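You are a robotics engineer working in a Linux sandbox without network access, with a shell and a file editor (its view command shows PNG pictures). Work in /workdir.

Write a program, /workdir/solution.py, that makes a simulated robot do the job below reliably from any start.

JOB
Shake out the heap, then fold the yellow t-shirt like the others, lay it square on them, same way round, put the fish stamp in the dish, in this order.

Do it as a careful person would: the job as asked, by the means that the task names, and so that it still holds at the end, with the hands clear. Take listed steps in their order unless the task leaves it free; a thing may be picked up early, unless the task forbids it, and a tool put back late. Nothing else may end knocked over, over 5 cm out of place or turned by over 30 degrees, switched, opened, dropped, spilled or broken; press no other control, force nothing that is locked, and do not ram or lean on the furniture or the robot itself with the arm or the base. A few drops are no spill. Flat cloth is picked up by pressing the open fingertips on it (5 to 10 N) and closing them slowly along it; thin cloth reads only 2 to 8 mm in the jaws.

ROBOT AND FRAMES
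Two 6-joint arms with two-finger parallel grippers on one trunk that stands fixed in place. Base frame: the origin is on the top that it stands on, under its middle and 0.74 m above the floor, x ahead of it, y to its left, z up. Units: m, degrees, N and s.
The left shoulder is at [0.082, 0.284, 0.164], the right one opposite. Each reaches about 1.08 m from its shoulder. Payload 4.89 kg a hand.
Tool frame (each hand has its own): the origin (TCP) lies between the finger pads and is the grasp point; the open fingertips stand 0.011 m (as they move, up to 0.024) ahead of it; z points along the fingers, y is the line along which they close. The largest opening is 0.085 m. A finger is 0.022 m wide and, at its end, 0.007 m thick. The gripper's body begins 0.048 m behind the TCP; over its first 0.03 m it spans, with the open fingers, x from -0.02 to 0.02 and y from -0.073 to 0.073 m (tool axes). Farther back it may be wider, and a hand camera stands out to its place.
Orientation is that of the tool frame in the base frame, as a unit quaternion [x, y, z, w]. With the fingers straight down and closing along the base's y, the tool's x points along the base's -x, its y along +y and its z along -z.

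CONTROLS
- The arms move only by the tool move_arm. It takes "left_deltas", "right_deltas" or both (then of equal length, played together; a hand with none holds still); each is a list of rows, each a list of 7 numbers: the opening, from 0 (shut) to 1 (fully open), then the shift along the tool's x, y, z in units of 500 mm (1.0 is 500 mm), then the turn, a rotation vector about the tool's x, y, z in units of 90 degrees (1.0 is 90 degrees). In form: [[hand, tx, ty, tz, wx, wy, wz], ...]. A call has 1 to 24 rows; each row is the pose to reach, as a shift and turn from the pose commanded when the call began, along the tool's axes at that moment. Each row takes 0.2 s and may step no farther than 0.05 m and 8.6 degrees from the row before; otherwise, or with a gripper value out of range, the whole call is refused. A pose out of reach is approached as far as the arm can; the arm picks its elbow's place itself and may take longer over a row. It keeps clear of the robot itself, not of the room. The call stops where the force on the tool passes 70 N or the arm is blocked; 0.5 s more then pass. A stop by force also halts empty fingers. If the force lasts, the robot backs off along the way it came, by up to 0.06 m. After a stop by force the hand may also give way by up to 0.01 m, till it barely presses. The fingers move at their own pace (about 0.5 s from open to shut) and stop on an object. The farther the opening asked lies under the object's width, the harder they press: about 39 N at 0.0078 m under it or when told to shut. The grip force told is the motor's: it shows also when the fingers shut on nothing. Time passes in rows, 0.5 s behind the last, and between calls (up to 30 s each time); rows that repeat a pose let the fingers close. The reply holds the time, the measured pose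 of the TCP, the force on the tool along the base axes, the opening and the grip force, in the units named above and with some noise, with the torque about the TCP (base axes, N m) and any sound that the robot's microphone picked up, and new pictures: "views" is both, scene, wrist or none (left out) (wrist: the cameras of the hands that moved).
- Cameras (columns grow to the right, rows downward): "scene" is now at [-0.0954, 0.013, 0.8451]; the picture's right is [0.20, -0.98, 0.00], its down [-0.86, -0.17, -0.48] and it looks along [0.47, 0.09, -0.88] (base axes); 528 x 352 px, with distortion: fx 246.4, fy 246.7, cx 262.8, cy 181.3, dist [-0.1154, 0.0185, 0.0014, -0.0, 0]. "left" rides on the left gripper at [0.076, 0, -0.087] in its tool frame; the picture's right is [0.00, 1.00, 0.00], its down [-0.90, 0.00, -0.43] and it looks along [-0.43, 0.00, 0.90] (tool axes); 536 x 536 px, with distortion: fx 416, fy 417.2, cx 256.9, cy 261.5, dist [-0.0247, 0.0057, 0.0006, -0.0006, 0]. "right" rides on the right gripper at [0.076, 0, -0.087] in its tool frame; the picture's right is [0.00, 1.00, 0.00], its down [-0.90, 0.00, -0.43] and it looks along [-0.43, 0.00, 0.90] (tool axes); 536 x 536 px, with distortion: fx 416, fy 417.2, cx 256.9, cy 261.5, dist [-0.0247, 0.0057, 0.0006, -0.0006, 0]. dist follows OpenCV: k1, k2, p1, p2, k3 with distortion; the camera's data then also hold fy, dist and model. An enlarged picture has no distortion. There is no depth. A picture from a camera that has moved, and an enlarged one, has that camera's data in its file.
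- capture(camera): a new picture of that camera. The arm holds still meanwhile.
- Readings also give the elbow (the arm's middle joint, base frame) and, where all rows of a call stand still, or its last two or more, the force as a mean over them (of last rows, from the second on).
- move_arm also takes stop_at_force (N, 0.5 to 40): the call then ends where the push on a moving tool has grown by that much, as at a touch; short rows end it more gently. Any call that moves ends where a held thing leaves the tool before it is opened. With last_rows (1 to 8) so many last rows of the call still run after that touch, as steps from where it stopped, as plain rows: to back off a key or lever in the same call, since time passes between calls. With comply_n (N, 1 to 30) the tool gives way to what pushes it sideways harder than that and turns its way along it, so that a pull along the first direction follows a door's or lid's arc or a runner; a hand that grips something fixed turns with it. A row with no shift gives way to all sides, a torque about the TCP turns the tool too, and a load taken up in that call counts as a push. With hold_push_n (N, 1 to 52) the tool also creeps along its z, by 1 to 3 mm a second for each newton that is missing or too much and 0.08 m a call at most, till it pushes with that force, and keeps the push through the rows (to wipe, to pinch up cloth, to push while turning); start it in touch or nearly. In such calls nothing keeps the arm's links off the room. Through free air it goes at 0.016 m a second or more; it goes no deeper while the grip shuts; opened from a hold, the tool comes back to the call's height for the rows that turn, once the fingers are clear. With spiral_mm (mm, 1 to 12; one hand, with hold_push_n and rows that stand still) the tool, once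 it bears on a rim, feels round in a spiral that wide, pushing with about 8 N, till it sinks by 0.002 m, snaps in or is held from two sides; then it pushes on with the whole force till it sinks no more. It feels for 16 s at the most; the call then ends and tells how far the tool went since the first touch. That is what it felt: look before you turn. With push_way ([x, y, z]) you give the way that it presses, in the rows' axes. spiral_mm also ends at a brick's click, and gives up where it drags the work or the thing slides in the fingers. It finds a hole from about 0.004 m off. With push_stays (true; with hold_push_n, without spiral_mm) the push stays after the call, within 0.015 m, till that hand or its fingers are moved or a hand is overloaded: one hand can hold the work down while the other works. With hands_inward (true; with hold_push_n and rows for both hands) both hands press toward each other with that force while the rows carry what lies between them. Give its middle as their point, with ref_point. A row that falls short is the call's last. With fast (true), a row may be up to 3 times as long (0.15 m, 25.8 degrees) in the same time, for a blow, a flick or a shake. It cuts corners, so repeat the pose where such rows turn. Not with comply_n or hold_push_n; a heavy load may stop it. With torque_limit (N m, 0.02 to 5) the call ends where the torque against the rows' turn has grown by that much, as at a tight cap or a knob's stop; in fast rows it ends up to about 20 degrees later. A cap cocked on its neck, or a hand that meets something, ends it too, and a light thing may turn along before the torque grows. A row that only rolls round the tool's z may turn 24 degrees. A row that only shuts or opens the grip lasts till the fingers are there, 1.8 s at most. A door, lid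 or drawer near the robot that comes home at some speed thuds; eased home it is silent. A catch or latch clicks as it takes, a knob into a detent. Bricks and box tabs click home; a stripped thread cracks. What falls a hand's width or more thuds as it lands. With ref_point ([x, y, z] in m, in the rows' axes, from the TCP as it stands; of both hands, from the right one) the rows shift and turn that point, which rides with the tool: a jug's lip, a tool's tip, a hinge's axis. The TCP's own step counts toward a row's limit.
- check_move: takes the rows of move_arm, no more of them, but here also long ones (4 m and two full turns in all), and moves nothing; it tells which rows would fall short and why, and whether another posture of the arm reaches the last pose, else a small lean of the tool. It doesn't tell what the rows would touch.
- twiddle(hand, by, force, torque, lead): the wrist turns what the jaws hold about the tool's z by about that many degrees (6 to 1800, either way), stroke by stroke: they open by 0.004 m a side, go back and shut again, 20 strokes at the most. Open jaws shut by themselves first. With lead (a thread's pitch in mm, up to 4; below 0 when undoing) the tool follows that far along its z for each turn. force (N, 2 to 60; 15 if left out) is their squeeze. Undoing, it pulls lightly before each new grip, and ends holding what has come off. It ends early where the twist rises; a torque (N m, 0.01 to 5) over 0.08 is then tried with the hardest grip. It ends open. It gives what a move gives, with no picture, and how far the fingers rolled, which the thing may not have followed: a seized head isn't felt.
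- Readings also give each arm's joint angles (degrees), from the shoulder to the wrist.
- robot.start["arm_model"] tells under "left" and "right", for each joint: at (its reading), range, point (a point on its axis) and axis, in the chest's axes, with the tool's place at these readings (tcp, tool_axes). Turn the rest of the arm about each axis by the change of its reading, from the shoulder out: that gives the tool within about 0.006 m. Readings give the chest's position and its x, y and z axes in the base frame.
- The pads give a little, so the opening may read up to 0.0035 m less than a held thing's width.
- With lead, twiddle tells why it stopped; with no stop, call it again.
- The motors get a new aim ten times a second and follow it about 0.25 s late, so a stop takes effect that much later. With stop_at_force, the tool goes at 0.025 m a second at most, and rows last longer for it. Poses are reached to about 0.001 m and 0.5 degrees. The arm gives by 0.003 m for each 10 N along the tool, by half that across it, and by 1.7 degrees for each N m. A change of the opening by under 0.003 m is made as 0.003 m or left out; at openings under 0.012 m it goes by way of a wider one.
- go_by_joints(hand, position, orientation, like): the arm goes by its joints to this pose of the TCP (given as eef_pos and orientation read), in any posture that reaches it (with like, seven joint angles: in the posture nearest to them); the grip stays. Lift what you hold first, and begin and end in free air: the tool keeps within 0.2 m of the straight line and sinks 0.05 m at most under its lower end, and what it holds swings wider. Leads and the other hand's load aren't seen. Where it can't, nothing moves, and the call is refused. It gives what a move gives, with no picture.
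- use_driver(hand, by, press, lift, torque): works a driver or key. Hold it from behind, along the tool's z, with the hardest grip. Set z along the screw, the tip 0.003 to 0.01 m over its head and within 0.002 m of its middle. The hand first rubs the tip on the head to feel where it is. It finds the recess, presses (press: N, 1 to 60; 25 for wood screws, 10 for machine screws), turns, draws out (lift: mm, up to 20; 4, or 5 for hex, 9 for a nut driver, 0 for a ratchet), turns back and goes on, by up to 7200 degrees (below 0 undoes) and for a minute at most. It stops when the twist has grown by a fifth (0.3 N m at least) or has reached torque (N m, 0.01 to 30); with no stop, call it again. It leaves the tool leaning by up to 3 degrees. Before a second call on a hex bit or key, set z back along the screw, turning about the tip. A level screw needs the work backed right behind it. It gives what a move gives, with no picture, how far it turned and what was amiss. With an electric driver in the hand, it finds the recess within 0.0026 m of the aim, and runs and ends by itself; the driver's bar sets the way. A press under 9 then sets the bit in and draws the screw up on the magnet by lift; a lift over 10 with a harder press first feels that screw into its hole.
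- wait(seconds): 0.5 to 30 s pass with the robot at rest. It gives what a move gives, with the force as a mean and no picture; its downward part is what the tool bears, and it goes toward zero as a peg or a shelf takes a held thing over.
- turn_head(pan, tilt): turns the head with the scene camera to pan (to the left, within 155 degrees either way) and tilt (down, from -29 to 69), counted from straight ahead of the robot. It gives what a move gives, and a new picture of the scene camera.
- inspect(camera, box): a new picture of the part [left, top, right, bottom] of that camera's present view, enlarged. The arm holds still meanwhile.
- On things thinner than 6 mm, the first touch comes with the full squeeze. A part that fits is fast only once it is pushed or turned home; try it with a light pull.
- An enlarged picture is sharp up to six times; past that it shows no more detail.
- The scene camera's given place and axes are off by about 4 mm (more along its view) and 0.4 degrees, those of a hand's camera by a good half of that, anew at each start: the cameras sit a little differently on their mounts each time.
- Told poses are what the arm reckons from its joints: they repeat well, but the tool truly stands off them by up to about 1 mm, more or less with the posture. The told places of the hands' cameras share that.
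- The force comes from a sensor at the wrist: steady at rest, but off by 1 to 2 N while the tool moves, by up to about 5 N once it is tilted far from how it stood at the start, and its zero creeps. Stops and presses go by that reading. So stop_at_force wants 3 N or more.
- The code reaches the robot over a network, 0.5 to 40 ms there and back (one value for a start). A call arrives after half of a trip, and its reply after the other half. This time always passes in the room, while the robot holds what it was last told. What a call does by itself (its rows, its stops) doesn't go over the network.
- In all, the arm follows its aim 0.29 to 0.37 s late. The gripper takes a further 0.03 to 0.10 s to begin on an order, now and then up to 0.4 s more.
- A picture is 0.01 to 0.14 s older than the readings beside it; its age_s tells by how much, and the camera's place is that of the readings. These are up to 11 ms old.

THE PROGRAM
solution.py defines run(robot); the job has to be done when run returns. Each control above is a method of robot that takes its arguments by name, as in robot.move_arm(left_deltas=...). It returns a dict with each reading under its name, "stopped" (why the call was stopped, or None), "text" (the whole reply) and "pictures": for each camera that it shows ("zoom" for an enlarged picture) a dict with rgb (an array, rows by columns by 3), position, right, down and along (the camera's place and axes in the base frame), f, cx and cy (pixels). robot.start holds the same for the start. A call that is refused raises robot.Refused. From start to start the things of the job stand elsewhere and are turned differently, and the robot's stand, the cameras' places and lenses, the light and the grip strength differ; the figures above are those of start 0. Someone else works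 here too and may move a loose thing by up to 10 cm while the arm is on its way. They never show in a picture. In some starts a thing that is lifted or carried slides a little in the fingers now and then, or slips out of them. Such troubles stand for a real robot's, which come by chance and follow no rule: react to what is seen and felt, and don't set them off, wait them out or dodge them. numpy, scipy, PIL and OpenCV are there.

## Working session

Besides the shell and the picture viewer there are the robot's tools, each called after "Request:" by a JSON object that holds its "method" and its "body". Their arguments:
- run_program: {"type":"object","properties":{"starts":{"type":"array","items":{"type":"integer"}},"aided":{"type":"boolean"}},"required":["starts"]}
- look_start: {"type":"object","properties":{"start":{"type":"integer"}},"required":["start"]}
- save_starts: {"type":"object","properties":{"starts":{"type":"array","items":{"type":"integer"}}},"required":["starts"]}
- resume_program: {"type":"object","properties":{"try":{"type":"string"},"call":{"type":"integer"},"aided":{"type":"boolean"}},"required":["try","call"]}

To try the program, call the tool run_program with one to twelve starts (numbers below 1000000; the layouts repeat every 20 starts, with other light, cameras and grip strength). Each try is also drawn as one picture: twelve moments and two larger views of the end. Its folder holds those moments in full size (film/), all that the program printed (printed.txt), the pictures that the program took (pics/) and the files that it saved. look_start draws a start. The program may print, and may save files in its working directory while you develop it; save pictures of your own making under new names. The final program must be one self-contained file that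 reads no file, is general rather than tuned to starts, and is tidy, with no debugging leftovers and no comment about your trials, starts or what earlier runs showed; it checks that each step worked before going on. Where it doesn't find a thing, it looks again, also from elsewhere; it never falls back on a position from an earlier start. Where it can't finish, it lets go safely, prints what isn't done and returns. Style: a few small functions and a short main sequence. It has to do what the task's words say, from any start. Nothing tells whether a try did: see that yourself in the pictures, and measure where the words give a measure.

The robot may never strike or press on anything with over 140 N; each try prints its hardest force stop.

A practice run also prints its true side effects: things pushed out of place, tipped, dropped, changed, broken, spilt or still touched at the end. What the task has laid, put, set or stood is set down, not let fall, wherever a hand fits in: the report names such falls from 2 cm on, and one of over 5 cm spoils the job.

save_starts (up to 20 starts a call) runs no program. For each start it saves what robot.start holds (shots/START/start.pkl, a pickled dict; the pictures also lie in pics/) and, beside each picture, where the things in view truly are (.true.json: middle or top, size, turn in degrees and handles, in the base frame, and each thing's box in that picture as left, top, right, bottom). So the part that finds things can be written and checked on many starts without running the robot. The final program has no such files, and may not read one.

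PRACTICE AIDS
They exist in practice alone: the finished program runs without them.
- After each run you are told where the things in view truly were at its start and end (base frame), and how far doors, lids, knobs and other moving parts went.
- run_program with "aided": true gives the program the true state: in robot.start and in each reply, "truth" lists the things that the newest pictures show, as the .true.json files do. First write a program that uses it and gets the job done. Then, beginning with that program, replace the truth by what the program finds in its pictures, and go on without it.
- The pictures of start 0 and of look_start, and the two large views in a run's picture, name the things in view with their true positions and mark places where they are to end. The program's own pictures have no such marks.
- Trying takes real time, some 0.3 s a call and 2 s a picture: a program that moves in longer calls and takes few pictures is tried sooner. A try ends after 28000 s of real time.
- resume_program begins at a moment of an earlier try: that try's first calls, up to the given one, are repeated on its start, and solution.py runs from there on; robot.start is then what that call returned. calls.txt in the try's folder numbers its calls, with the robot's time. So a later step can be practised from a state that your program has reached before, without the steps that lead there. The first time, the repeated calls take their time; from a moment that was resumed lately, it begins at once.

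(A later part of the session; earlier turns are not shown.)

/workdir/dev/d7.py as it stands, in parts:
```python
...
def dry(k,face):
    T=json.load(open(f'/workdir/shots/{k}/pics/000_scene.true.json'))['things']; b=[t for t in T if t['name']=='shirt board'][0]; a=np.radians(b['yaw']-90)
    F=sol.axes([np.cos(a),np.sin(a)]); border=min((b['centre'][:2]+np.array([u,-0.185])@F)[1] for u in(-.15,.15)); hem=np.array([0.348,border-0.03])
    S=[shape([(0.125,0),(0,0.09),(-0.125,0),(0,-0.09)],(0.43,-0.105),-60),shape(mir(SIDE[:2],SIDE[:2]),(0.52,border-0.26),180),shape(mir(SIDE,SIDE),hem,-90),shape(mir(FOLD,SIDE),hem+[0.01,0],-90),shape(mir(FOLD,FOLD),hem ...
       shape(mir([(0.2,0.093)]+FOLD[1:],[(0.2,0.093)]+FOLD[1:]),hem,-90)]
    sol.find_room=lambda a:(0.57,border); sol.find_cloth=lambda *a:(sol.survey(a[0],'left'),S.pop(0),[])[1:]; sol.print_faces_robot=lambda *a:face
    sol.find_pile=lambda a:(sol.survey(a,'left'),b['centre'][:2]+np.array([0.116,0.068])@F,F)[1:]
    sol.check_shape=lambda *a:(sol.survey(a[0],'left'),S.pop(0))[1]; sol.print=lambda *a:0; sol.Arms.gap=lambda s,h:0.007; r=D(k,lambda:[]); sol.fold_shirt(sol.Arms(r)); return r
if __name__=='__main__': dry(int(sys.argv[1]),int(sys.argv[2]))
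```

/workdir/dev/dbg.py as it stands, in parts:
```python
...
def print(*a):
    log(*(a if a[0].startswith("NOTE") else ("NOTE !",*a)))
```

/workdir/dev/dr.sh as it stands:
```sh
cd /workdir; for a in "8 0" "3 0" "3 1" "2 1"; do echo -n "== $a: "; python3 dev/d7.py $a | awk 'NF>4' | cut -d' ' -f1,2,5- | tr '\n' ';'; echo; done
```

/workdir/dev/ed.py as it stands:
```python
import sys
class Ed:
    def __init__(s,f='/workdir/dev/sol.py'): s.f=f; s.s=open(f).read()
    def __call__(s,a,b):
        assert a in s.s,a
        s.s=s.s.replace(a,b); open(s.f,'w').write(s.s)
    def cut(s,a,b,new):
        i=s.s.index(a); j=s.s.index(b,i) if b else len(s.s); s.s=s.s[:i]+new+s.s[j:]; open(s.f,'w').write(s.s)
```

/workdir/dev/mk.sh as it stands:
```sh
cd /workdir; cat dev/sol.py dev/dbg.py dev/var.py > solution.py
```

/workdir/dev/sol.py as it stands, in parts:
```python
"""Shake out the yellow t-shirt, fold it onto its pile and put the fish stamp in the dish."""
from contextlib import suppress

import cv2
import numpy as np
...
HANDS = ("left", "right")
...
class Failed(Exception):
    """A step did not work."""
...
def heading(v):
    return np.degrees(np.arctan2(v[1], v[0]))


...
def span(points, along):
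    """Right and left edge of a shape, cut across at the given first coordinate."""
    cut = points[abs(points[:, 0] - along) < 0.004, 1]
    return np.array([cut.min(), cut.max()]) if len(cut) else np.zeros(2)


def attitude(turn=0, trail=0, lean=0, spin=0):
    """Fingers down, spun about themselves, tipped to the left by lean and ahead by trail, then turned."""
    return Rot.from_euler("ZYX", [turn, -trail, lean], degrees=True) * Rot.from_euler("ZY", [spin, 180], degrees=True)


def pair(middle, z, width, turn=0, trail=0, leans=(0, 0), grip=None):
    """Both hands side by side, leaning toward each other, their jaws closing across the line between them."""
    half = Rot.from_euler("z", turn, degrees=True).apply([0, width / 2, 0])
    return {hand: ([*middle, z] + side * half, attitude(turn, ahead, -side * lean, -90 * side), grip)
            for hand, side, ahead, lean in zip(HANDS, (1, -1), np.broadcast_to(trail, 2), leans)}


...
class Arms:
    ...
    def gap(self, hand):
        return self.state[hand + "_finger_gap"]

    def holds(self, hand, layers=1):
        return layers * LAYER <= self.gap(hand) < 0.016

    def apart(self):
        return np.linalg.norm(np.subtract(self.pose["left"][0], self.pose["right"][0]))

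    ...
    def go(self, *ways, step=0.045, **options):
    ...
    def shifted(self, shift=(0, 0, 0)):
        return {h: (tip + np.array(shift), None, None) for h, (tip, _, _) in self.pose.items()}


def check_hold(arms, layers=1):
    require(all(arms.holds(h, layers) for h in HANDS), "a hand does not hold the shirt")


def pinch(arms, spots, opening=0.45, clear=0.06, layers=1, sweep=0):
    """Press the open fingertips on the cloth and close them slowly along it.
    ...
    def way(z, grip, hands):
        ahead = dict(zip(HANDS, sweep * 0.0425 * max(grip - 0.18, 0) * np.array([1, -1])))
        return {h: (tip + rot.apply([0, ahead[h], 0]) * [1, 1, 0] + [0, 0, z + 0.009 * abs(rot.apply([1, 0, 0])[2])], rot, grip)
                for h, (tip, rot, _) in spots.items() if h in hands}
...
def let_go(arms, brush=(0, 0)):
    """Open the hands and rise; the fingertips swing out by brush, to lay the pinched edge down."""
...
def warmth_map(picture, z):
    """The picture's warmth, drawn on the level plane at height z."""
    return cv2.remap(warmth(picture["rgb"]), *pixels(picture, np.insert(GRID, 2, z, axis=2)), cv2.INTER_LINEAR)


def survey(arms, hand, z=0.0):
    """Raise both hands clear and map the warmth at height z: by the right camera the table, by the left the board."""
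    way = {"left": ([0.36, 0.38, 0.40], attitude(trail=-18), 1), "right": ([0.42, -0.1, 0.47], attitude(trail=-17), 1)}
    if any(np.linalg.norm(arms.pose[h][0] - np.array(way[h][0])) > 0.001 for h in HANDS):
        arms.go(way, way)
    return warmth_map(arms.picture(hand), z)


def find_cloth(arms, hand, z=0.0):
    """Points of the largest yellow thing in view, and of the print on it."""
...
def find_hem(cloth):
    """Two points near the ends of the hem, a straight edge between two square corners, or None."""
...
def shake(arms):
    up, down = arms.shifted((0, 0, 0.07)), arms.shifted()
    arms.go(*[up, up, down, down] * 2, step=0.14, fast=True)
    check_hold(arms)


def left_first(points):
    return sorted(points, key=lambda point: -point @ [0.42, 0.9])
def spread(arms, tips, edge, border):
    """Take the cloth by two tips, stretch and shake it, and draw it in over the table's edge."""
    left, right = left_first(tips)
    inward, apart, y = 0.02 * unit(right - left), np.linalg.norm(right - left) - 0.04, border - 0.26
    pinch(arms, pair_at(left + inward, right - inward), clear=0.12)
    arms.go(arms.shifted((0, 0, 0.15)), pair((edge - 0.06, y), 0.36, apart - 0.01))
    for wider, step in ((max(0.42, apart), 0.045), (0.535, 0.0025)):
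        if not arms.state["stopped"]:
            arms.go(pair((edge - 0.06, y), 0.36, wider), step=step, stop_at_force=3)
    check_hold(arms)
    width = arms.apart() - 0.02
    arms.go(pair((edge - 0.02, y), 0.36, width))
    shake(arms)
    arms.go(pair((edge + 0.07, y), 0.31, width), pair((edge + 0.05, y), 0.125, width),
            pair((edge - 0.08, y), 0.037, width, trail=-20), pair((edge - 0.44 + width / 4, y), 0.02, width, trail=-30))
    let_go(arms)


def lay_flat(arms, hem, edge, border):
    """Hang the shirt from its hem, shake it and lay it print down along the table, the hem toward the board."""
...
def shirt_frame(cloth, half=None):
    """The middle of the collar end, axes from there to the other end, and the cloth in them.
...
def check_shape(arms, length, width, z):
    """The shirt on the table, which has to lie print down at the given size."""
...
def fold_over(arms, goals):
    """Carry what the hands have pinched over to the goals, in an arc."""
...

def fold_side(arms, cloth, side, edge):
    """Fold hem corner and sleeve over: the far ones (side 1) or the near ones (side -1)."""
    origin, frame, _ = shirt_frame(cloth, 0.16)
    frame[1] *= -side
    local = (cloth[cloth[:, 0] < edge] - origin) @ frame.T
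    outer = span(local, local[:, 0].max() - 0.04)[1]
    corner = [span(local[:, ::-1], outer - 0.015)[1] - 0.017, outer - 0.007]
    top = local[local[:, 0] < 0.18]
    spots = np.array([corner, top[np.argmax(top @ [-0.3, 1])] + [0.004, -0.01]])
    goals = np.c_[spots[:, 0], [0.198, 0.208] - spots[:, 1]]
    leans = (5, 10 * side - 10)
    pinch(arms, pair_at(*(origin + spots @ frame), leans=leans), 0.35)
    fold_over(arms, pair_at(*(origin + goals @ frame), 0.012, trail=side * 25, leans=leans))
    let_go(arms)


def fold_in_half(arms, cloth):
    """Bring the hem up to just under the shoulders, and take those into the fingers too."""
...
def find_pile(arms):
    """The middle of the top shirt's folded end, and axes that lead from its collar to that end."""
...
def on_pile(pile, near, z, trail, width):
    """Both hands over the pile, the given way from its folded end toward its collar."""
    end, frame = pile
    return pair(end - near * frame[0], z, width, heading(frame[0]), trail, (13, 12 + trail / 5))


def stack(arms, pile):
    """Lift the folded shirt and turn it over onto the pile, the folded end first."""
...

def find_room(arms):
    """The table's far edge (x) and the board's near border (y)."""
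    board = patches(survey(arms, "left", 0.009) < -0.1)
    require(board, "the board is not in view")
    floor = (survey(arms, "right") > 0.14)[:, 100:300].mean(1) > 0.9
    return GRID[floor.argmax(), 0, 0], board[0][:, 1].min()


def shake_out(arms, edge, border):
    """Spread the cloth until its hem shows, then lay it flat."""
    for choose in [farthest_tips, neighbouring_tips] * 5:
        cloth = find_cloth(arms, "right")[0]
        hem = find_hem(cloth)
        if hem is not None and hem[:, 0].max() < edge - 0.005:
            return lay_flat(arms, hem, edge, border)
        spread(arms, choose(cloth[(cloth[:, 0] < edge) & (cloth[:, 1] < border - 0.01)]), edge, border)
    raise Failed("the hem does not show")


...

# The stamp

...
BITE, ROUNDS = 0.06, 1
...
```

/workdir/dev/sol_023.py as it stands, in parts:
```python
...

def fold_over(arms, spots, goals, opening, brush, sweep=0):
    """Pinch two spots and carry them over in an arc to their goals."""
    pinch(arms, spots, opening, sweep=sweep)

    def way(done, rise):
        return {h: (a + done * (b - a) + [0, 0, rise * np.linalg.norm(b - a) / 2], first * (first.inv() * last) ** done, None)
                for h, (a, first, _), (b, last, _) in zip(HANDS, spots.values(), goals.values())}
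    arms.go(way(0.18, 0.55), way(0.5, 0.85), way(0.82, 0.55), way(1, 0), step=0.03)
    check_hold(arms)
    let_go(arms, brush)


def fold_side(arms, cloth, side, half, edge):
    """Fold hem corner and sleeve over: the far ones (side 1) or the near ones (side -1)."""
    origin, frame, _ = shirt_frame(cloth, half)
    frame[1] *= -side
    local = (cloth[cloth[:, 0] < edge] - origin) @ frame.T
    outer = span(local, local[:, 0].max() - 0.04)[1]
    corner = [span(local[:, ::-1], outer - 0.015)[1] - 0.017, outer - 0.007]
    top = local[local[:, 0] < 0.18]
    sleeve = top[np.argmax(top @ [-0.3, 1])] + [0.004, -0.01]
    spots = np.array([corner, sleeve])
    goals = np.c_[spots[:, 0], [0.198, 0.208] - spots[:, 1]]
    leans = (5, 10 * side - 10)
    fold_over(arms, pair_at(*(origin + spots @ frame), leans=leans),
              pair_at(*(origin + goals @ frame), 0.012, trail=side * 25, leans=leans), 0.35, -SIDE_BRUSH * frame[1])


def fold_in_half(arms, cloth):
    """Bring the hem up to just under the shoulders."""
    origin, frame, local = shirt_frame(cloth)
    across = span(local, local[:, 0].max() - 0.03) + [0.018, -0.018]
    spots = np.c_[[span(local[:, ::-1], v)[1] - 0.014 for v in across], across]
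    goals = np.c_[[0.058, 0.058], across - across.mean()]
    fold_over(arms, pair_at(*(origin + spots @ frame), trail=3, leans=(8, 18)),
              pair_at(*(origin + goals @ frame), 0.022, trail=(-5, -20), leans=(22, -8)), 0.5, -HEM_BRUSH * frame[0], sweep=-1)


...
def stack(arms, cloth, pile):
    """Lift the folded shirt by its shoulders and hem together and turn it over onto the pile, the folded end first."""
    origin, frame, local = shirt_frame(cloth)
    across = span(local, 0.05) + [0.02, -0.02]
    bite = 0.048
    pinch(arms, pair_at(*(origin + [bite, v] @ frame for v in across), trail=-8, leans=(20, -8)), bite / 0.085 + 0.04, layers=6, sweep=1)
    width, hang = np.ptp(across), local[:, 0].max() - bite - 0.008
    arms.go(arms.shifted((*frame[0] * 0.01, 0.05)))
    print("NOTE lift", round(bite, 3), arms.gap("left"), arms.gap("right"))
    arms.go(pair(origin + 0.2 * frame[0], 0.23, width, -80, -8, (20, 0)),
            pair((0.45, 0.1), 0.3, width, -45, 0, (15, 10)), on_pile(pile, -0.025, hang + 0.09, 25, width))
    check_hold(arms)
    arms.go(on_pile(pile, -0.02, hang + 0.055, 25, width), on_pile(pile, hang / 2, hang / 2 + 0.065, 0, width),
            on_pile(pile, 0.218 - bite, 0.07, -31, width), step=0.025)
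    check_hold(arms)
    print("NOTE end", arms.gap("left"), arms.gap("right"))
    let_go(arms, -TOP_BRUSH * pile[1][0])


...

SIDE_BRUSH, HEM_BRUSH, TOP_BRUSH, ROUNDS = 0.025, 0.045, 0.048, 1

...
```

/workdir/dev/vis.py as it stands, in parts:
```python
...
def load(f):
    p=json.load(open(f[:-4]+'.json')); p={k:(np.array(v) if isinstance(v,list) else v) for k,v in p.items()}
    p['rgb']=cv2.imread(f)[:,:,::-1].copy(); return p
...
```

View /workdir/pics/m.png

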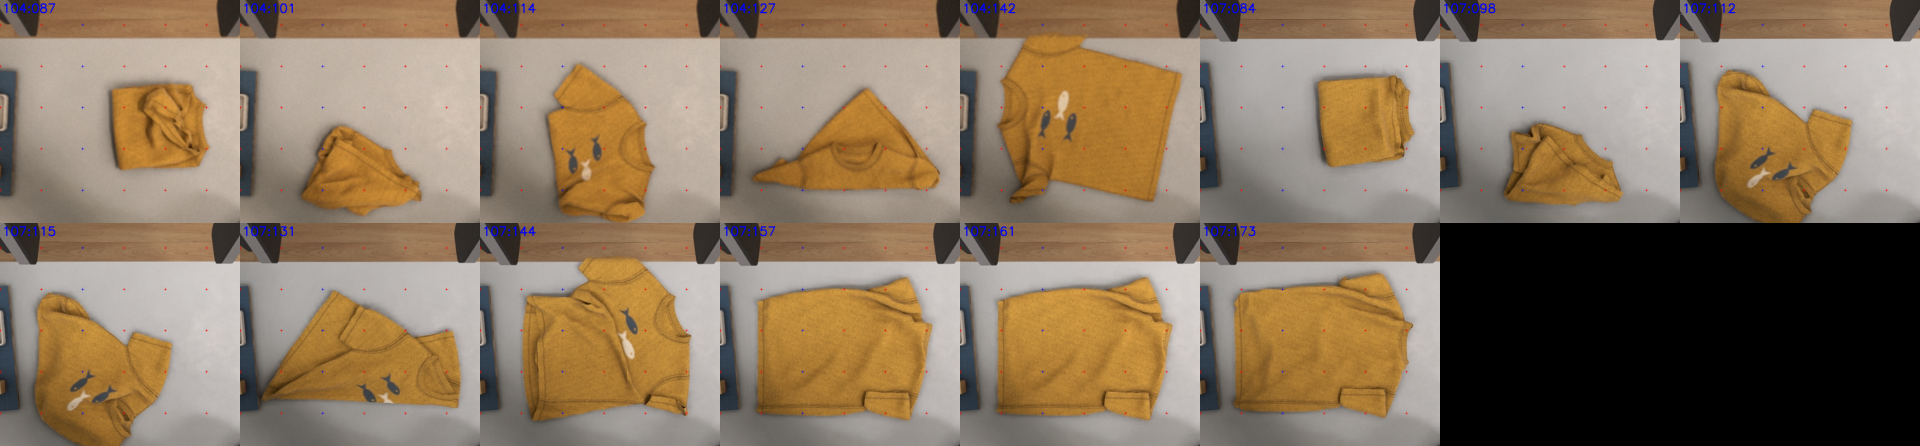

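```bash
cd /workdir/dev; cp sol.py sol_024.py; cp sol_023.py sol.py; cat vis.py | head -30; cat > p1.py <<'E'
"""final look on the pile: outline and print against the pile"""
from vis import *; import sol,glob,re,sys,json
def pic(f):
    p=load(f); return p
for run in sys.argv[1:]:
  for d in sorted(glob.glob(f'/workdir/runs/{run}*'),key=lambda d:int(re.search(r'start(\d+)',d)[1])):
    fs=[f for f in sorted(glob.glob(d+'/pics/*_left.png')) if '/000_' not in f]
    fs=[f for f in fs if load(f)['position'][2]>0.45]
    if len(fs)<3: continue
    sol.survey=lambda a,h,z=0:sol.warmth_map(a,z)
    end,frame=sol.find_pile(load(fs[1])); out=[]
    for f,z in ((fs[1],0.04),(fs[-1],0.06)):
        c,fish=sol.find_cloth(load(f),'left',z); l=(c-end)@frame.T
        out+= [np.int32(1000*(np.r_[l.min(0),l.max(0)]-[-0.229,-0.095,0,0.095])),np.int32(1000*(fish.mean(0)-end)@frame.T),len(fish),round(len(c)*4e-6/0.0433,2)]
    print(d[14:],*out)
E
python3 p1.py 022 023 024
```

```text
import numpy as np, cv2, json
def load(f):
    p=json.load(open(f[:-4]+'.json')); p={k:(np.array(v) if isinstance(v,list) else v) for k,v in p.items()}
    p['rgb']=cv2.imread(f)[:,:,::-1].copy(); return p
def project(p,pts):
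    d=np.asarray(pts,float)-p['position']; z=d@p['along']; x=d@p['right']/z; y=d@p['down']/z
    k1,k2,p1,p2,k3=p.get('dist',np.zeros(5)); r=x*x+y*y; s=1+r*(k1+r*(k2+r*k3))
    u=x*s+2*p1*x*y+p2*(r+2*x*x); v=y*s+p1*(r+2*y*y)+2*p2*x*y
    return np.stack([p['cx']+p['f']*u,p['cy']+p.get('fy',p['f'])*v],-1)
def top(p,z=0.0,x=(0.65,-0.05),y=(0.65,-0.55),res=0.001,grid=True):
    X,Y=np.meshgrid(np.arange(x[0],x[1],-res),np.arange(y[0],y[1],-res),indexing='ij')
    uv=project(p,np.stack([X,Y,X*0+z],-1)).astype(np.float32)
    im=cv2.remap(p['rgb'],uv[...,0],uv[...,1],cv2.INTER_LINEAR)[:,:,::-1].copy()
    if grid:
        for gx in np.arange(-0.1,0.8,0.1):
            for gy in np.arange(-0.6,0.7,0.1):
                cv2.drawMarker(im,(int(round((y[0]-gy)/res)),int(round((x[0]-gx)/res))),(0,0,255) if abs(gy)>0.01 and abs(gx)>0.01 else (255,0,0),0,7)
    return im
022_start100 [ 8  3  0 -5] [-56  -6] 926 0.86 [12  3  4  8] [-57   0] 647 0.88
022_start101 [ 7  3  0 -4] [-58  -6] 940 0.87 [9 5 4 9] [-52  -5] 942 0.91
022_start102 [ 5  4  0 -3] [-59  -6] 928 0.88 [ 9 -3  0 18] [-52  -7] 965 0.97
022_start103 [ 5  4  0 -3] [-59  -6] 944 0.87 [ 9 -6  1 25] [-66  -6] 982 1.0
022_start105 [ 6  4  0 -4] [-57  -6] 910 0.87 [ 8  5  0 23] [-61  23] 628 0.94
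022_start106 [ 4  3  0 -4] [-58  -7] 924 0.87 [ 8 -6  6  2] [-54 -20] 619 0.93
022_start108 [ 2  4  0 -2] [-57  -6] 936 0.89 [ 4 -1 -4  7] [-57 -13] 940 0.92
022_start109 [ 5  4  0 -3] [-57  -5] 914 0.87 [ 7  5  8 18] [-57  12] 617 0.91
022_start110 [ 8  1  0 -5] [-58  -5] 920 0.86 [12  3 -2 12] [-72  10] 667 0.85
022_start111 [ 7  3  0 -4] [-58  -5] 927 0.87 [11 -1 -3 11] [-73   6] 656 0.85
023_start0 [ 8  5  0 -3] [-57  -5] 928 0.86 [ 4 -4 -6 -1] [-74 -10] 629 0.88
023_start1 [ 6  3  0 -4] [-59  -6] 929 0.87 [-5 -6 -6 17] [-58  -1] 959 0.96
023_start2 [ 4  3  0 -2] [-59  -6] 924 0.88 [ 6  1 -3 14] [-63   0] 970 0.92
023_start3 [ 7  3  0 -4] [-58  -5] 925 0.87 [ 0 -9 -5 12] [-60 -11] 975 0.99
023_start4 [ 4  3  0 -3] [-58  -5] 940 0.88 [ 8  1 -5 16] [-70   5] 633 0.92
023_start6 [ 6  5  0 -3] [-58  -6] 920 0.86 [ 6  0 -1 10] [-73   4] 636 0.88
023_start7 [10  4  0 -5] [-58  -5] 901 0.85 [11 -1  0  9] [-59  -7] 960 0.92
023_start8 [ 4  4  0 -4] [-57  -6] 929 0.87 [ 2 -1 -8 -6] [-59 -18] 965 0.85
023_start10 [ 6  4  0 -4] [-58  -6] 1025 0.87 [ 8 -8  0 -6] [-57 -28] 1031 0.9
023_start11 [ 7  5  0 -3] [-58  -6] 923 0.86 [ 4 -7 -4  1] [-59 -11] 950 0.9
024_start8 [ 6  4  0 -4] [-55  -6] 937 0.87 [-13  -9  -8  25] [-87   4] 954 0.99
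024_start10 [ 6  4  0 -4] [-58  -6] 1027 0.87 [-6 -5 -6 24] [-81  -3] 1014 0.99
024_start11 [ 7  5  0 -3] [-58  -6] 937 0.86 [  0 -74 103  -8] [-73 -20] 918 1.15
024_start12 [ 4  4  0 -3] [-58  -6] 949 0.87 [ 8  7 21 43] [-57  32] 991 1.01
024_start13 [ 6  5  0 -4] [-58  -6] 915 0.85 [-16  -4  -7  24] [-89   7] 923 0.99
024_start14 [ 7  4  0 -4] [-58  -7] 920 0.86 [ -1 -10  -5  28] [-87   6] 946 0.93
024_start16 [ 5  4  0 -3] [-58  -6] 935 0.88 [   7 -131   53   -4] [-61 -21] 916 1.13
024_start17 [ 8  5  0 -4] [-57  -6] 917 0.86 [10  0 13  7] [-66 -15] 891 0.96
024_start18 [ 8  5  0 -3] [-58  -6] 923 0.86 [ 9 -7  5 22] [-65   1] 923 0.93
024_start19 [ 4  4  0 -3] [-59  -7] 937 0.87 [-4  1  1 37] [-66  23] 1016 0.95
```

```bash
cd /workdir/dev; python3 - <<'E'
from ed import *
rep=Ed()
rep("from contextlib import suppress\n","from contextlib import suppress\nfrom itertools import cycle\n")
rep("max(grip - 0.18, 0)","np.clip(grip - 0.18, 0, opening - 0.18)")
rep("def fold_over(arms, spots, goals, opening, brush, sweep=0):","def fold_over(arms, spots, goals, opening, sweep=0):")
rep("""    check_hold(arms)
    let_go(arms, brush)

""","""    check_hold(arms)

""")
rep("def fold_side(arms, cloth, side, half, edge):","def fold_side(arms, cloth, side, edge):")
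rep("shirt_frame(cloth, half)\n    frame[1]","shirt_frame(cloth, 0.16)\n    frame[1]")
rep(", 0.35, -SIDE_BRUSH * frame[1])",", 0.35)\n    let_go(arms)")
rep("across - across.mean()]","across - across.mean() - 0.004]")
rep(", 0.5, -HEM_BRUSH * frame[0], sweep=-1)",", 0.5, sweep=-1)\n    let_go(arms, -0.045 * frame[0])")
rep("return pair(end - near * frame[0], z, width,","return pair(end - [near, 0.004] @ frame, z, width,")
rep.cut("    across = span(local, 0.05) + [0.02, -0.02]","def find_room",'''    middle, width, bite = origin + [BITE, span(local, 0.05).mean()] @ frame, WIDTH, BITE
    hang = local[:, 0].max() - bite - 0.008
    pinch(arms, pair(middle, 0, width, heading(-frame[0]), -8, (20, -8)), bite / 0.085 + 0.04, layers=6, sweep=1)
    arms.go(arms.shifted((*frame[0] * 0.01, 0.05)), pair(origin + 0.2 * frame[0], 0.23, width, -80, -8, (20, 0)))
    print("NOTE lift", arms.gap("left"), arms.gap("right"))
    check_hold(arms, layers=5)
    arms.go(pair((0.45, 0.1), 0.3, width, -45, 0, (15, 10)), on_pile(pile, -0.025, hang + 0.09, 25, width))
    check_hold(arms)
    arms.go(on_pile(pile, -0.02, hang + 0.055, 25, width), on_pile(pile, hang / 2, hang / 2 + 0.065, 0, width),
            on_pile(pile, 0.218 - bite, 0.07, -31, width), step=0.025)
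    print("NOTE end", arms.gap("left"), arms.gap("right"))
    let_go(arms, -0.048 * pile[1][0])


def smooth(arms, pile):
    """Stroke collar and shoulders out, then pat the shirt flat."""
    end, frame = pile

    def way(near, side, z):
        return {"left": ([*(end + [-near, side] @ frame), z], attitude(heading(frame[0]), -20), 0.75)}
    for side in STROKES:
        arms.go(*[way(near, side, z) for near, z in ((0.15, 0.12), (0.165, 0.083), (0.195, 0.076), (0.23, 0.072), (0.23, 0.11))])
    for near in (0.12, 0.085, 0.05, 0.018):
        arms.go(*[way(near, 0, z) for z in (0.11, 0.07, 0.066, 0.066, 0.11, 0.11)])


def check_pile(arms, pile):
    """The shirt has to lie print up within the pile's edges; if it does not, it is taken up again."""
    end, frame = pile
    cloth, fish = find_cloth(arms, "left", 0.064)
    local = (cloth - end) @ frame.T
    off = np.array([local.min(0), local.max(0)]) - [[-0.229, -0.095], [0, 0.095]]
    print("NOTE off", np.int32(off.ravel() * 1000))
    if abs(off).max() > 0.025 or len(fish) < 300:
        pinch(arms, on_pile(pile, 0.16, 0.053, -20, 0.15), 0.5)
        arms.go(arms.shifted((0.1, 0, 0.2)))
        raise Failed("the shirt does not lie square on the pile")


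''')
rep.cut("def shake_out","# The stamp",'''def shake_out(arms, edge, border, choices):
    """Spread the cloth until its hem shows, then lay it flat."""
    cloth = find_cloth(arms, "right")[0]
    for _ in range(8):
        spread(arms, next(choices)(cloth[(cloth[:, 0] < edge) & (cloth[:, 1] < border - 0.01)]), edge, border)
        cloth = find_cloth(arms, "right")[0]
        hem = find_hem(cloth)
        if hem is not None and hem[:, 0].max() < edge - 0.005:
            return lay_flat(arms, hem, edge, border)
    raise Failed("the hem does not show")


def put_back(arms, edge, border):
    """Lay what the hands still carry on the free table, and let go."""
    height = arms.pose["left"][0][2]
    with suppress(Failed):
        if height > 0.05 and any(arms.holds(h) for h in HANDS):
            width, y = min(arms.apart(), 0.4), border - 0.26
            arms.go(arms.shifted((0, 0, max(0.25 - height, 0))), pair((edge - 0.12, y), 0.42, width),
                    pair((edge - 0.3, y), 0.02, width, trail=-30))
    with suppress(Failed):
        let_go(arms)


def fold_shirt(arms):
    edge, border = find_room(arms)
    choices = cycle([farthest_tips, neighbouring_tips])
    for _ in range(ROUNDS):
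        try:
            shake_out(arms, edge, border, choices)
            fold_side(arms, check_shape(arms, 0.438, 0.32, 0), 1, edge)
            fold_side(arms, check_shape(arms, 0.436, 0.252, 0.005), -1, edge)
            fold_in_half(arms, check_shape(arms, 0.436, 0.188, 0.005))
            cloth, pile = check_shape(arms, 0.23, 0.19, 0.015), find_pile(arms)
            stack(arms, cloth, pile)
            survey(arms, "left")
            smooth(arms, pile)
            return check_pile(arms, pile)
        except Failed as why:
            print(f"Starting the shirt again: {why}.")
            put_back(arms, edge, border)
    raise Failed("the shirt is not folded")


''')
rep("SIDE_BRUSH, HEM_BRUSH, TOP_BRUSH, ROUNDS = 0.025, 0.045, 0.048, 1","BITE, WIDTH, STROKES, ROUNDS = 0.054, 0.138, (-0.036, 0.036), 1")
E
cat > var.py <<'E'
def vary(v):
    return {"BITE":[0.051,0.056][v%2],"WIDTH":[0.138,0.148][v//2%2],"STROKES":[(0,),(-0.036,0.036),(-0.036,0.036)][v%3],"put_stamp":lambda a:0}
E
sed -i 's/sol.print=lambda \*a:0;/sol.print=lambda *a:0; sol.check_pile=lambda a,p:sol.survey(a,"left");/' d7.py; sh dr.sh; sh mk.sh
```

```text
== 8 0: 20 lay_flat j6 0.032@17;22 let_go wall 0.028@6;23 survey wall 0.026@0;31 pinch wall 0.028@14;38 pinch j6 0.023@22;39 pinch j6 0.023@0;40 pinch j6 0.026@0;41 pinch j6 0.026@0;42 fold_over j6 0.030@0;49 stack wall 0.035@7;52 let_go reach 0.025@6;
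== 3 0: 20 lay_flat j6 0.022@17;23 survey wall 0.028@1;31 pinch wall 0.017@14;38 pinch j6 0.030@22;39 pinch j6 0.030@0;40 pinch j6 0.033@0;41 pinch j6 0.033@0;46 pinch arms 0.028@22;50 stack arms 0.026@4;
== 3 1: 21 lay_flat j6 0.030@11;22 let_go j6 0.030@5;32 pinch wall 0.017@14;39 pinch j6 0.030@23;40 pinch j6 0.030@0;41 pinch j6 0.033@0;42 pinch j6 0.033@0;47 pinch arms 0.028@22;51 stack arms 0.026@4;
== 2 1: 21 lay_flat j6 0.026@11;22 let_go j6 0.026@5;32 pinch wall 0.028@14;39 pinch j6 0.025@22;40 pinch j6 0.025@0;41 pinch j6 0.029@0;42 pinch j6 0.029@0;43 fold_over j6 0.032@0;46 pinch arms 0.033@22;
```

```bash
cd /workdir/dev; python3 - <<'E'
from ed import *
rep=Ed()
rep("-45, 0, (15, 10))","-45, 0, (18, 12))")
E
sh dr.sh | tr ';' '\n' | grep -E '==|arms|reach'; sh mk.sh
```

```text
== 8 0: 20 lay_flat j6 0.032@17
52 let_go reach 0.025@6
== 3 0: 20 lay_flat j6 0.022@17
46 pinch arms 0.028@22
50 stack arms 0.026@4
== 3 1: 21 lay_flat j6 0.030@11
47 pinch arms 0.028@22
51 stack arms 0.026@4
== 2 1: 21 lay_flat j6 0.026@11
46 pinch arms 0.033@22
```

Request:
{"method": "run_program", "body": {"starts": [0,1,2,3,4,5,6,7,8,9,10,11], "aided": true}}

```text
start 0: the program ran to its end; ended at 175 s after 66 calls; force stops 0; side effects: none; picture: runs/025_start0/film.png
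truly, at the start (base frame, m): yellow t-shirt middle [0.433, -0.096, 0.032], its own corners (two of the hem, then the upper outer ends) [[0.354, -0.1, 0.001], [0.426, -0.091, 0.001], [0.482, -0.194, 0.001], [0.378, -0.019, 0.001]], the middle of its top edge [0.517, -0.118, 0.005], 21% lying open; fish stamp middle [0.276, 0.21, 0.023], turned 90.0 degrees; dish top [0.416, 0.21, 0.013], turned 90.0 degrees; folded yellow t-shirt middle [0.371, 0.415, 0.04], turned 91.0 degrees; folded yellow t-shirt middle [0.361, 0.411, 0.019], turned 89.0 degrees; dish middle [0.416, 0.21, 0.017], turned 90.0 degrees; shirt board middle [0.366, 0.345, 0.005], turned 90.0 degrees
truly, at the end (base frame, m): yellow t-shirt middle [0.373, 0.407, 0.063], its own corners (two of the hem, then the upper outer ends) [[0.262, 0.379, 0.062], [0.282, 0.461, 0.073], [0.389, 0.419, 0.063], [0.38, 0.36, 0.065]], the middle of its top edge [0.278, 0.409, 0.057], 28% lying open; fish stamp middle [0.276, 0.21, 0.023], turned 90.0 degrees; dish top [0.416, 0.21, 0.013], turned 90.0 degrees; folded yellow t-shirt middle [0.371, 0.415, 0.04], turned 91.0 degrees; folded yellow t-shirt middle [0.361, 0.411, 0.019], turned 89.0 degrees; shirt board middle [0.366, 0.345, 0.005], turned 90.0 degrees; dish middle [0.416, 0.21, 0.017], turned 90.0 degrees

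start 1: the program ran to its end; ended at 181 s after 69 calls; force stops 0; side effects: none; picture: runs/025_start1/film.png
truly, at the start (base frame, m): yellow t-shirt middle [0.433, -0.096, 0.032], its own corners (two of the hem, then the upper outer ends) [[0.354, -0.1, 0.001], [0.426, -0.091, 0.001], [0.482, -0.194, 0.001], [0.378, -0.019, 0.001]], the middle of its top edge [0.517, -0.118, 0.005], 21% lying open; fish stamp middle [0.272, 0.213, 0.023], turned 94.0 degrees; dish top [0.412, 0.222, 0.013], turned 94.0 degrees; dish middle [0.412, 0.222, 0.017], turned 94.0 degrees; folded yellow t-shirt middle [0.353, 0.423, 0.04], turned 95.0 degrees; shirt board middle [0.353, 0.354, 0.005], turned 94.0 degrees; folded yellow t-shirt middle [0.341, 0.416, 0.019], turned 93.0 degrees
truly, at the end (base frame, m): yellow t-shirt middle [0.359, 0.418, 0.063], its own corners (two of the hem, then the upper outer ends) [[0.272, 0.39, 0.06], [0.266, 0.439, 0.06], [0.356, 0.429, 0.075], [0.351, 0.439, 0.059]], the middle of its top edge [0.252, 0.423, 0.062], 26% lying open; fish stamp middle [0.272, 0.213, 0.023], turned 94.0 degrees; dish top [0.412, 0.222, 0.013], turned 94.0 degrees; folded yellow t-shirt middle [0.353, 0.423, 0.04], turned 95.0 degrees; folded yellow t-shirt middle [0.341, 0.416, 0.019], turned 93.0 degrees; shirt board middle [0.353, 0.354, 0.005], turned 94.0 degrees; dish middle [0.412, 0.222, 0.017], turned 94.0 degrees

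start 2: the program ran to its end; ended at 171 s after 66 calls; force stops 0; side effects: none; picture: runs/025_start2/film.png
truly, at the start (base frame, m): yellow t-shirt middle [0.427, -0.114, 0.032], its own corners (two of the hem, then the upper outer ends) [[0.506, -0.11, 0.001], [0.434, -0.119, 0.001], [0.378, -0.016, 0.001], [0.482, -0.191, 0.001]], the middle of its top edge [0.343, -0.092, 0.005], 20% lying open; fish stamp middle [0.265, 0.221, 0.023], turned 96.0 degrees; dish top [0.404, 0.235, 0.013], turned 96.0 degrees; dish middle [0.404, 0.235, 0.017], turned 96.0 degrees; shirt board middle [0.341, 0.364, 0.005], turned 96.0 degrees
truly, at the end (base frame, m): yellow t-shirt middle [0.344, 0.436, 0.064], its own corners (two of the hem, then the upper outer ends) [[0.263, 0.397, 0.059], [0.238, 0.462, 0.063], [0.319, 0.472, 0.062], [0.324, 0.451, 0.061]], the middle of its top edge [0.238, 0.434, 0.057], 28% lying open; fish stamp middle [0.265, 0.221, 0.023], turned 96.0 degrees; dish top [0.404, 0.235, 0.013], turned 96.0 degrees; folded yellow t-shirt middle [0.339, 0.434, 0.04], turned 97.0 degrees; folded yellow t-shirt middle [0.327, 0.425, 0.019], turned 94.0 degrees; shirt board middle [0.341, 0.364, 0.005], turned 96.0 degrees; dish middle [0.404, 0.235, 0.017], turned 96.0 degrees

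start 3: the program ran to its end; ended at 174 s after 65 calls; force stops 0; side effects: none; picture: runs/025_start3/film.png
truly, at the start (base frame, m): yellow t-shirt middle [0.427, -0.114, 0.032], its own corners (two of the hem, then the upper outer ends) [[0.506, -0.11, 0.001], [0.434, -0.119, 0.001], [0.378, -0.016, 0.001], [0.482, -0.191, 0.001]], the middle of its top edge [0.343, -0.092, 0.005], 20% lying open; fish stamp middle [0.211, 0.265, 0.023], turned 72.0 degrees; dish top [0.344, 0.221, 0.013], turned 72.0 degrees; dish middle [0.344, 0.221, 0.017], turned 72.0 degrees; folded yellow t-shirt middle [0.365, 0.43, 0.04], turned 73.0 degrees; shirt board middle [0.339, 0.365, 0.005], turned 72.0 degrees; folded yellow t-shirt middle [0.356, 0.428, 0.019], turned 70.0 degrees
truly, at the end (base frame, m): yellow t-shirt middle [0.358, 0.423, 0.063], its own corners (two of the hem, then the upper outer ends) [[0.268, 0.434, 0.062], [0.273, 0.487, 0.065], [0.35, 0.486, 0.062], [0.348, 0.446, 0.056]], the middle of its top edge [0.266, 0.463, 0.07], 27% lying open; fish stamp middle [0.211, 0.265, 0.023], turned 72.0 degrees; dish top [0.344, 0.221, 0.013], turned 72.0 degrees; folded yellow t-shirt middle [0.365, 0.43, 0.04], turned 73.0 degrees; folded yellow t-shirt middle [0.356, 0.428, 0.019], turned 70.0 degrees; shirt board middle [0.339, 0.365, 0.005], turned 72.0 degrees; dish middle [0.344, 0.221, 0.017], turned 72.0 degrees

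start 4: the program ran to its end; ended at 166 s after 65 calls; force stops 0; side effects: none; picture: runs/025_start4/film.png
truly, at the start (base frame, m): yellow t-shirt middle [0.433, -0.096, 0.032], its own corners (two of the hem, then the upper outer ends) [[0.354, -0.1, 0.001], [0.426, -0.091, 0.001], [0.482, -0.194, 0.001], [0.378, -0.019, 0.001]], the middle of its top edge [0.517, -0.118, 0.005], 21% lying open; fish stamp middle [0.25, 0.221, 0.023], turned 88.0 degrees; dish top [0.39, 0.215, 0.013], turned 88.0 degrees; folded yellow t-shirt middle [0.353, 0.422, 0.04], turned 89.0 degrees; folded yellow t-shirt middle [0.343, 0.42, 0.019], turned 86.0 degrees; shirt board middle [0.345, 0.352, 0.005], turned 88.0 degrees; dish middle [0.39, 0.215, 0.017], turned 88.0 degrees
truly, at the end (base frame, m): yellow t-shirt middle [0.363, 0.423, 0.063], its own corners (two of the hem, then the upper outer ends) [[0.259, 0.399, 0.06], [0.275, 0.473, 0.068], [0.364, 0.475, 0.061], [0.368, 0.418, 0.066]], the middle of its top edge [0.261, 0.428, 0.058], 28% lying open; fish stamp middle [0.25, 0.221, 0.023], turned 88.0 degrees; dish top [0.39, 0.215, 0.013], turned 88.0 degrees; folded yellow t-shirt middle [0.353, 0.422, 0.04], turned 89.0 degrees; folded yellow t-shirt middle [0.343, 0.42, 0.019], turned 86.0 degrees; shirt board middle [0.345, 0.352, 0.005], turned 88.0 degrees; dish middle [0.39, 0.215, 0.017], turned 88.0 degrees

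start 5: the program ran to its end; ended at 174 s after 63 calls; force stops 0; side effects: none; picture: runs/025_start5/film.png
truly, at the start (base frame, m): yellow t-shirt middle [0.433, -0.096, 0.032], its own corners (two of the hem, then the upper outer ends) [[0.354, -0.1, 0.001], [0.426, -0.091, 0.001], [0.482, -0.194, 0.001], [0.378, -0.019, 0.001]], the middle of its top edge [0.517, -0.118, 0.005], 21% lying open; fish stamp middle [0.272, 0.241, 0.023], turned 86.0 degrees; dish top [0.412, 0.231, 0.013], turned 86.0 degrees; folded yellow t-shirt middle [0.381, 0.438, 0.04], turned 87.0 degrees; folded yellow t-shirt middle [0.371, 0.438, 0.019], turned 85.0 degrees; shirt board middle [0.371, 0.369, 0.005], turned 86.0 degrees; dish middle [0.412, 0.231, 0.017], turned 86.0 degrees
truly, at the end (base frame, m): yellow t-shirt middle [0.387, 0.434, 0.063], its own corners (two of the hem, then the upper outer ends) [[0.294, 0.394, 0.066], [0.288, 0.464, 0.062], [0.39, 0.456, 0.055], [0.386, 0.405, 0.056]], the middle of its top edge [0.281, 0.45, 0.058], 29% lying open; fish stamp middle [0.272, 0.241, 0.023], turned 86.0 degrees; dish top [0.412, 0.231, 0.013], turned 86.0 degrees; folded yellow t-shirt middle [0.381, 0.438, 0.04], turned 87.0 degrees; folded yellow t-shirt middle [0.371, 0.438, 0.019], turned 85.0 degrees; shirt board middle [0.371, 0.369, 0.005], turned 86.0 degrees; dish middle [0.412, 0.231, 0.017], turned 86.0 degrees

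start 6: the program ran to its end; ended at 183 s after 68 calls; force stops 0; side effects: none; picture: runs/025_start6/film.png
truly, at the start (base frame, m): yellow t-shirt middle [0.427, -0.114, 0.032], its own corners (two of the hem, then the upper outer ends) [[0.506, -0.11, 0.001], [0.434, -0.119, 0.001], [0.378, -0.016, 0.001], [0.482, -0.191, 0.001]], the middle of its top edge [0.343, -0.092, 0.005], 20% lying open; fish stamp middle [0.261, 0.236, 0.023], turned 83.0 degrees; dish top [0.4, 0.219, 0.013], turned 83.0 degrees; dish middle [0.4, 0.219, 0.017], turned 83.0 degrees; shirt board middle [0.367, 0.359, 0.005], turned 83.0 degrees; folded yellow t-shirt middle [0.381, 0.427, 0.04], turned 84.0 degrees
truly, at the end (base frame, m): yellow t-shirt middle [0.381, 0.427, 0.064], its own corners (two of the hem, then the upper outer ends) [[0.297, 0.401, 0.064], [0.292, 0.463, 0.066], [0.368, 0.422, 0.067], [0.381, 0.44, 0.063]], the middle of its top edge [0.281, 0.434, 0.06], 27% lying open; fish stamp middle [0.261, 0.236, 0.023], turned 83.0 degrees; dish top [0.4, 0.219, 0.013], turned 83.0 degrees; folded yellow t-shirt middle [0.381, 0.427, 0.04], turned 84.0 degrees; folded yellow t-shirt middle [0.371, 0.43, 0.019], turned 81.0 degrees; shirt board middle [0.367, 0.359, 0.005], turned 83.0 degrees; dish middle [0.4, 0.219, 0.017], turned 83.0 degrees

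start 7: the program ran to its end; ended at 183 s after 72 calls; force stops 0; side effects: none; picture: runs/025_start7/film.png
truly, at the start (base frame, m): yellow t-shirt middle [0.427, -0.114, 0.032], its own corners (two of the hem, then the upper outer ends) [[0.506, -0.11, 0.001], [0.434, -0.119, 0.001], [0.378, -0.016, 0.001], [0.482, -0.191, 0.001]], the middle of its top edge [0.343, -0.092, 0.005], 20% lying open; fish stamp middle [0.266, 0.211, 0.023], turned 95.0 degrees; dish top [0.405, 0.223, 0.013], turned 95.0 degrees; dish middle [0.405, 0.223, 0.017], turned 95.0 degrees; shirt board middle [0.344, 0.354, 0.005], turned 95.0 degrees
truly, at the end (base frame, m): yellow t-shirt middle [0.352, 0.417, 0.062], its own corners (two of the hem, then the upper outer ends) [[0.274, 0.389, 0.065], [0.235, 0.453, 0.066], [0.333, 0.43, 0.062], [0.352, 0.42, 0.057]], the middle of its top edge [0.248, 0.414, 0.062], 28% lying open; fish stamp middle [0.266, 0.211, 0.023], turned 95.0 degrees; dish top [0.405, 0.223, 0.013], turned 95.0 degrees; folded yellow t-shirt middle [0.343, 0.424, 0.04], turned 96.0 degrees; folded yellow t-shirt middle [0.331, 0.415, 0.019], turned 94.0 degrees; shirt board middle [0.344, 0.354, 0.005], turned 95.0 degrees; dish middle [0.405, 0.223, 0.017], turned 95.0 degrees

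start 8: the program ran to its end; ended at 178 s after 69 calls; force stops 0; side effects: none; picture: runs/025_start8/film.png
truly, at the start (base frame, m): yellow t-shirt middle [0.433, -0.096, 0.032], its own corners (two of the hem, then the upper outer ends) [[0.354, -0.1, 0.001], [0.426, -0.091, 0.001], [0.482, -0.194, 0.001], [0.378, -0.019, 0.001]], the middle of its top edge [0.517, -0.118, 0.005], 21% lying open; fish stamp middle [0.308, 0.229, 0.023], turned 89.0 degrees; dish top [0.448, 0.227, 0.013], turned 89.0 degrees; folded yellow t-shirt middle [0.406, 0.432, 0.04], turned 90.0 degrees; folded yellow t-shirt middle [0.396, 0.429, 0.019], turned 88.0 degrees; dish middle [0.448, 0.227, 0.017], turned 89.0 degrees; shirt board middle [0.4, 0.363, 0.005], turned 89.0 degrees
truly, at the end (base frame, m): yellow t-shirt middle [0.403, 0.424, 0.063], its own corners (two of the hem, then the upper outer ends) [[0.302, 0.414, 0.065], [0.305, 0.45, 0.06], [0.414, 0.449, 0.07], [0.396, 0.399, 0.06]], the middle of its top edge [0.304, 0.429, 0.057], 26% lying open; fish stamp middle [0.308, 0.229, 0.023], turned 89.0 degrees; dish top [0.448, 0.227, 0.013], turned 89.0 degrees; folded yellow t-shirt middle [0.406, 0.432, 0.04], turned 90.0 degrees; folded yellow t-shirt middle [0.396, 0.429, 0.019], turned 88.0 degrees; shirt board middle [0.4, 0.363, 0.005], turned 89.0 degrees; dish middle [0.448, 0.227, 0.017], turned 89.0 degrees

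start 9: the program ran to its end; ended at 181 s after 67 calls; force stops 0; side effects: none; picture: runs/025_start9/film.png
truly, at the start (base frame, m): yellow t-shirt middle [0.427, -0.114, 0.032], its own corners (two of the hem, then the upper outer ends) [[0.506, -0.11, 0.001], [0.434, -0.119, 0.001], [0.378, -0.016, 0.001], [0.482, -0.191, 0.001]], the middle of its top edge [0.343, -0.092, 0.005], 20% lying open; fish stamp middle [0.265, 0.252, 0.023], turned 82.0 degrees; dish top [0.404, 0.232, 0.013], turned 82.0 degrees; dish middle [0.404, 0.232, 0.017], turned 82.0 degrees; shirt board middle [0.373, 0.373, 0.005], turned 82.0 degrees; folded yellow t-shirt middle [0.388, 0.441, 0.04], turned 83.0 degrees; folded yellow t-shirt middle [0.378, 0.445, 0.019], turned 81.0 degrees
truly, at the end (base frame, m): yellow t-shirt middle [0.393, 0.431, 0.063], its own corners (two of the hem, then the upper outer ends) [[0.312, 0.432, 0.059], [0.295, 0.472, 0.061], [0.389, 0.446, 0.065], [0.379, 0.454, 0.062]], the middle of its top edge [0.285, 0.443, 0.057], 28% lying open; fish stamp middle [0.265, 0.252, 0.023], turned 82.0 degrees; dish top [0.404, 0.232, 0.013], turned 82.0 degrees; folded yellow t-shirt middle [0.388, 0.441, 0.04], turned 83.0 degrees; folded yellow t-shirt middle [0.378, 0.445, 0.019], turned 81.0 degrees; shirt board middle [0.373, 0.373, 0.005], turned 82.0 degrees; dish middle [0.404, 0.232, 0.017], turned 82.0 degrees

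start 10: the program ran to its end; ended at 187 s after 71 calls; force stops 0; side effects: none; picture: runs/025_start10/film.png
truly, at the start (base frame, m): yellow t-shirt middle [0.433, -0.096, 0.032], its own corners (two of the hem, then the upper outer ends) [[0.354, -0.1, 0.001], [0.426, -0.091, 0.001], [0.482, -0.194, 0.001], [0.378, -0.019, 0.001]], the middle of its top edge [0.517, -0.118, 0.005], 21% lying open; fish stamp middle [0.267, 0.206, 0.023], turned 91.0 degrees; dish top [0.407, 0.209, 0.013], turned 91.0 degrees; dish middle [0.407, 0.209, 0.017], turned 91.0 degrees; folded yellow t-shirt middle [0.358, 0.413, 0.04], turned 93.0 degrees; shirt board middle [0.354, 0.343, 0.005], turned 91.0 degrees; folded yellow t-shirt middle [0.347, 0.408, 0.019], turned 90.0 degrees
truly, at the end (base frame, m): yellow t-shirt middle [0.358, 0.409, 0.063], its own corners (two of the hem, then the upper outer ends) [[0.263, 0.382, 0.065], [0.267, 0.436, 0.06], [0.365, 0.412, 0.067], [0.348, 0.425, 0.062]], the middle of its top edge [0.254, 0.414, 0.055], 28% lying open; fish stamp middle [0.267, 0.206, 0.023], turned 91.0 degrees; dish top [0.407, 0.209, 0.013], turned 91.0 degrees; folded yellow t-shirt middle [0.358, 0.413, 0.04], turned 93.0 degrees; folded yellow t-shirt middle [0.347, 0.408, 0.019], turned 90.0 degrees; shirt board middle [0.354, 0.343, 0.005], turned 91.0 degrees; dish middle [0.407, 0.209, 0.017], turned 91.0 degrees

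start 11: the program ran to its end; ended at 163 s after 63 calls; force stops 0; side effects: none; picture: runs/025_start11/film.png
truly, at the start (base frame, m): yellow t-shirt middle [0.433, -0.096, 0.032], its own corners (two of the hem, then the upper outer ends) [[0.354, -0.1, 0.001], [0.426, -0.091, 0.001], [0.482, -0.194, 0.001], [0.378, -0.019, 0.001]], the middle of its top edge [0.517, -0.118, 0.005], 21% lying open; fish stamp middle [0.265, 0.202, 0.023], turned 93.0 degrees; dish top [0.405, 0.209, 0.013], turned 93.0 degrees; dish middle [0.405, 0.209, 0.017], turned 93.0 degrees; folded yellow t-shirt middle [0.35, 0.411, 0.04], turned 94.0 degrees; shirt board middle [0.348, 0.342, 0.005], turned 93.0 degrees; folded yellow t-shirt middle [0.338, 0.405, 0.019], turned 92.0 degrees
truly, at the end (base frame, m): yellow t-shirt middle [0.359, 0.402, 0.063], its own corners (two of the hem, then the upper outer ends) [[0.275, 0.379, 0.059], [0.269, 0.441, 0.065], [0.336, 0.451, 0.063], [0.366, 0.418, 0.067]], the middle of its top edge [0.253, 0.399, 0.055], 26% lying open; fish stamp middle [0.265, 0.202, 0.023], turned 93.0 degrees; dish top [0.405, 0.209, 0.013], turned 93.0 degrees; folded yellow t-shirt middle [0.35, 0.411, 0.04], turned 94.0 degrees; folded yellow t-shirt middle [0.338, 0.405, 0.019], turned 92.0 degrees; shirt board middle [0.348, 0.342, 0.005], turned 93.0 degrees; dish middle [0.405, 0.209, 0.017], turned 93.0 degrees
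```

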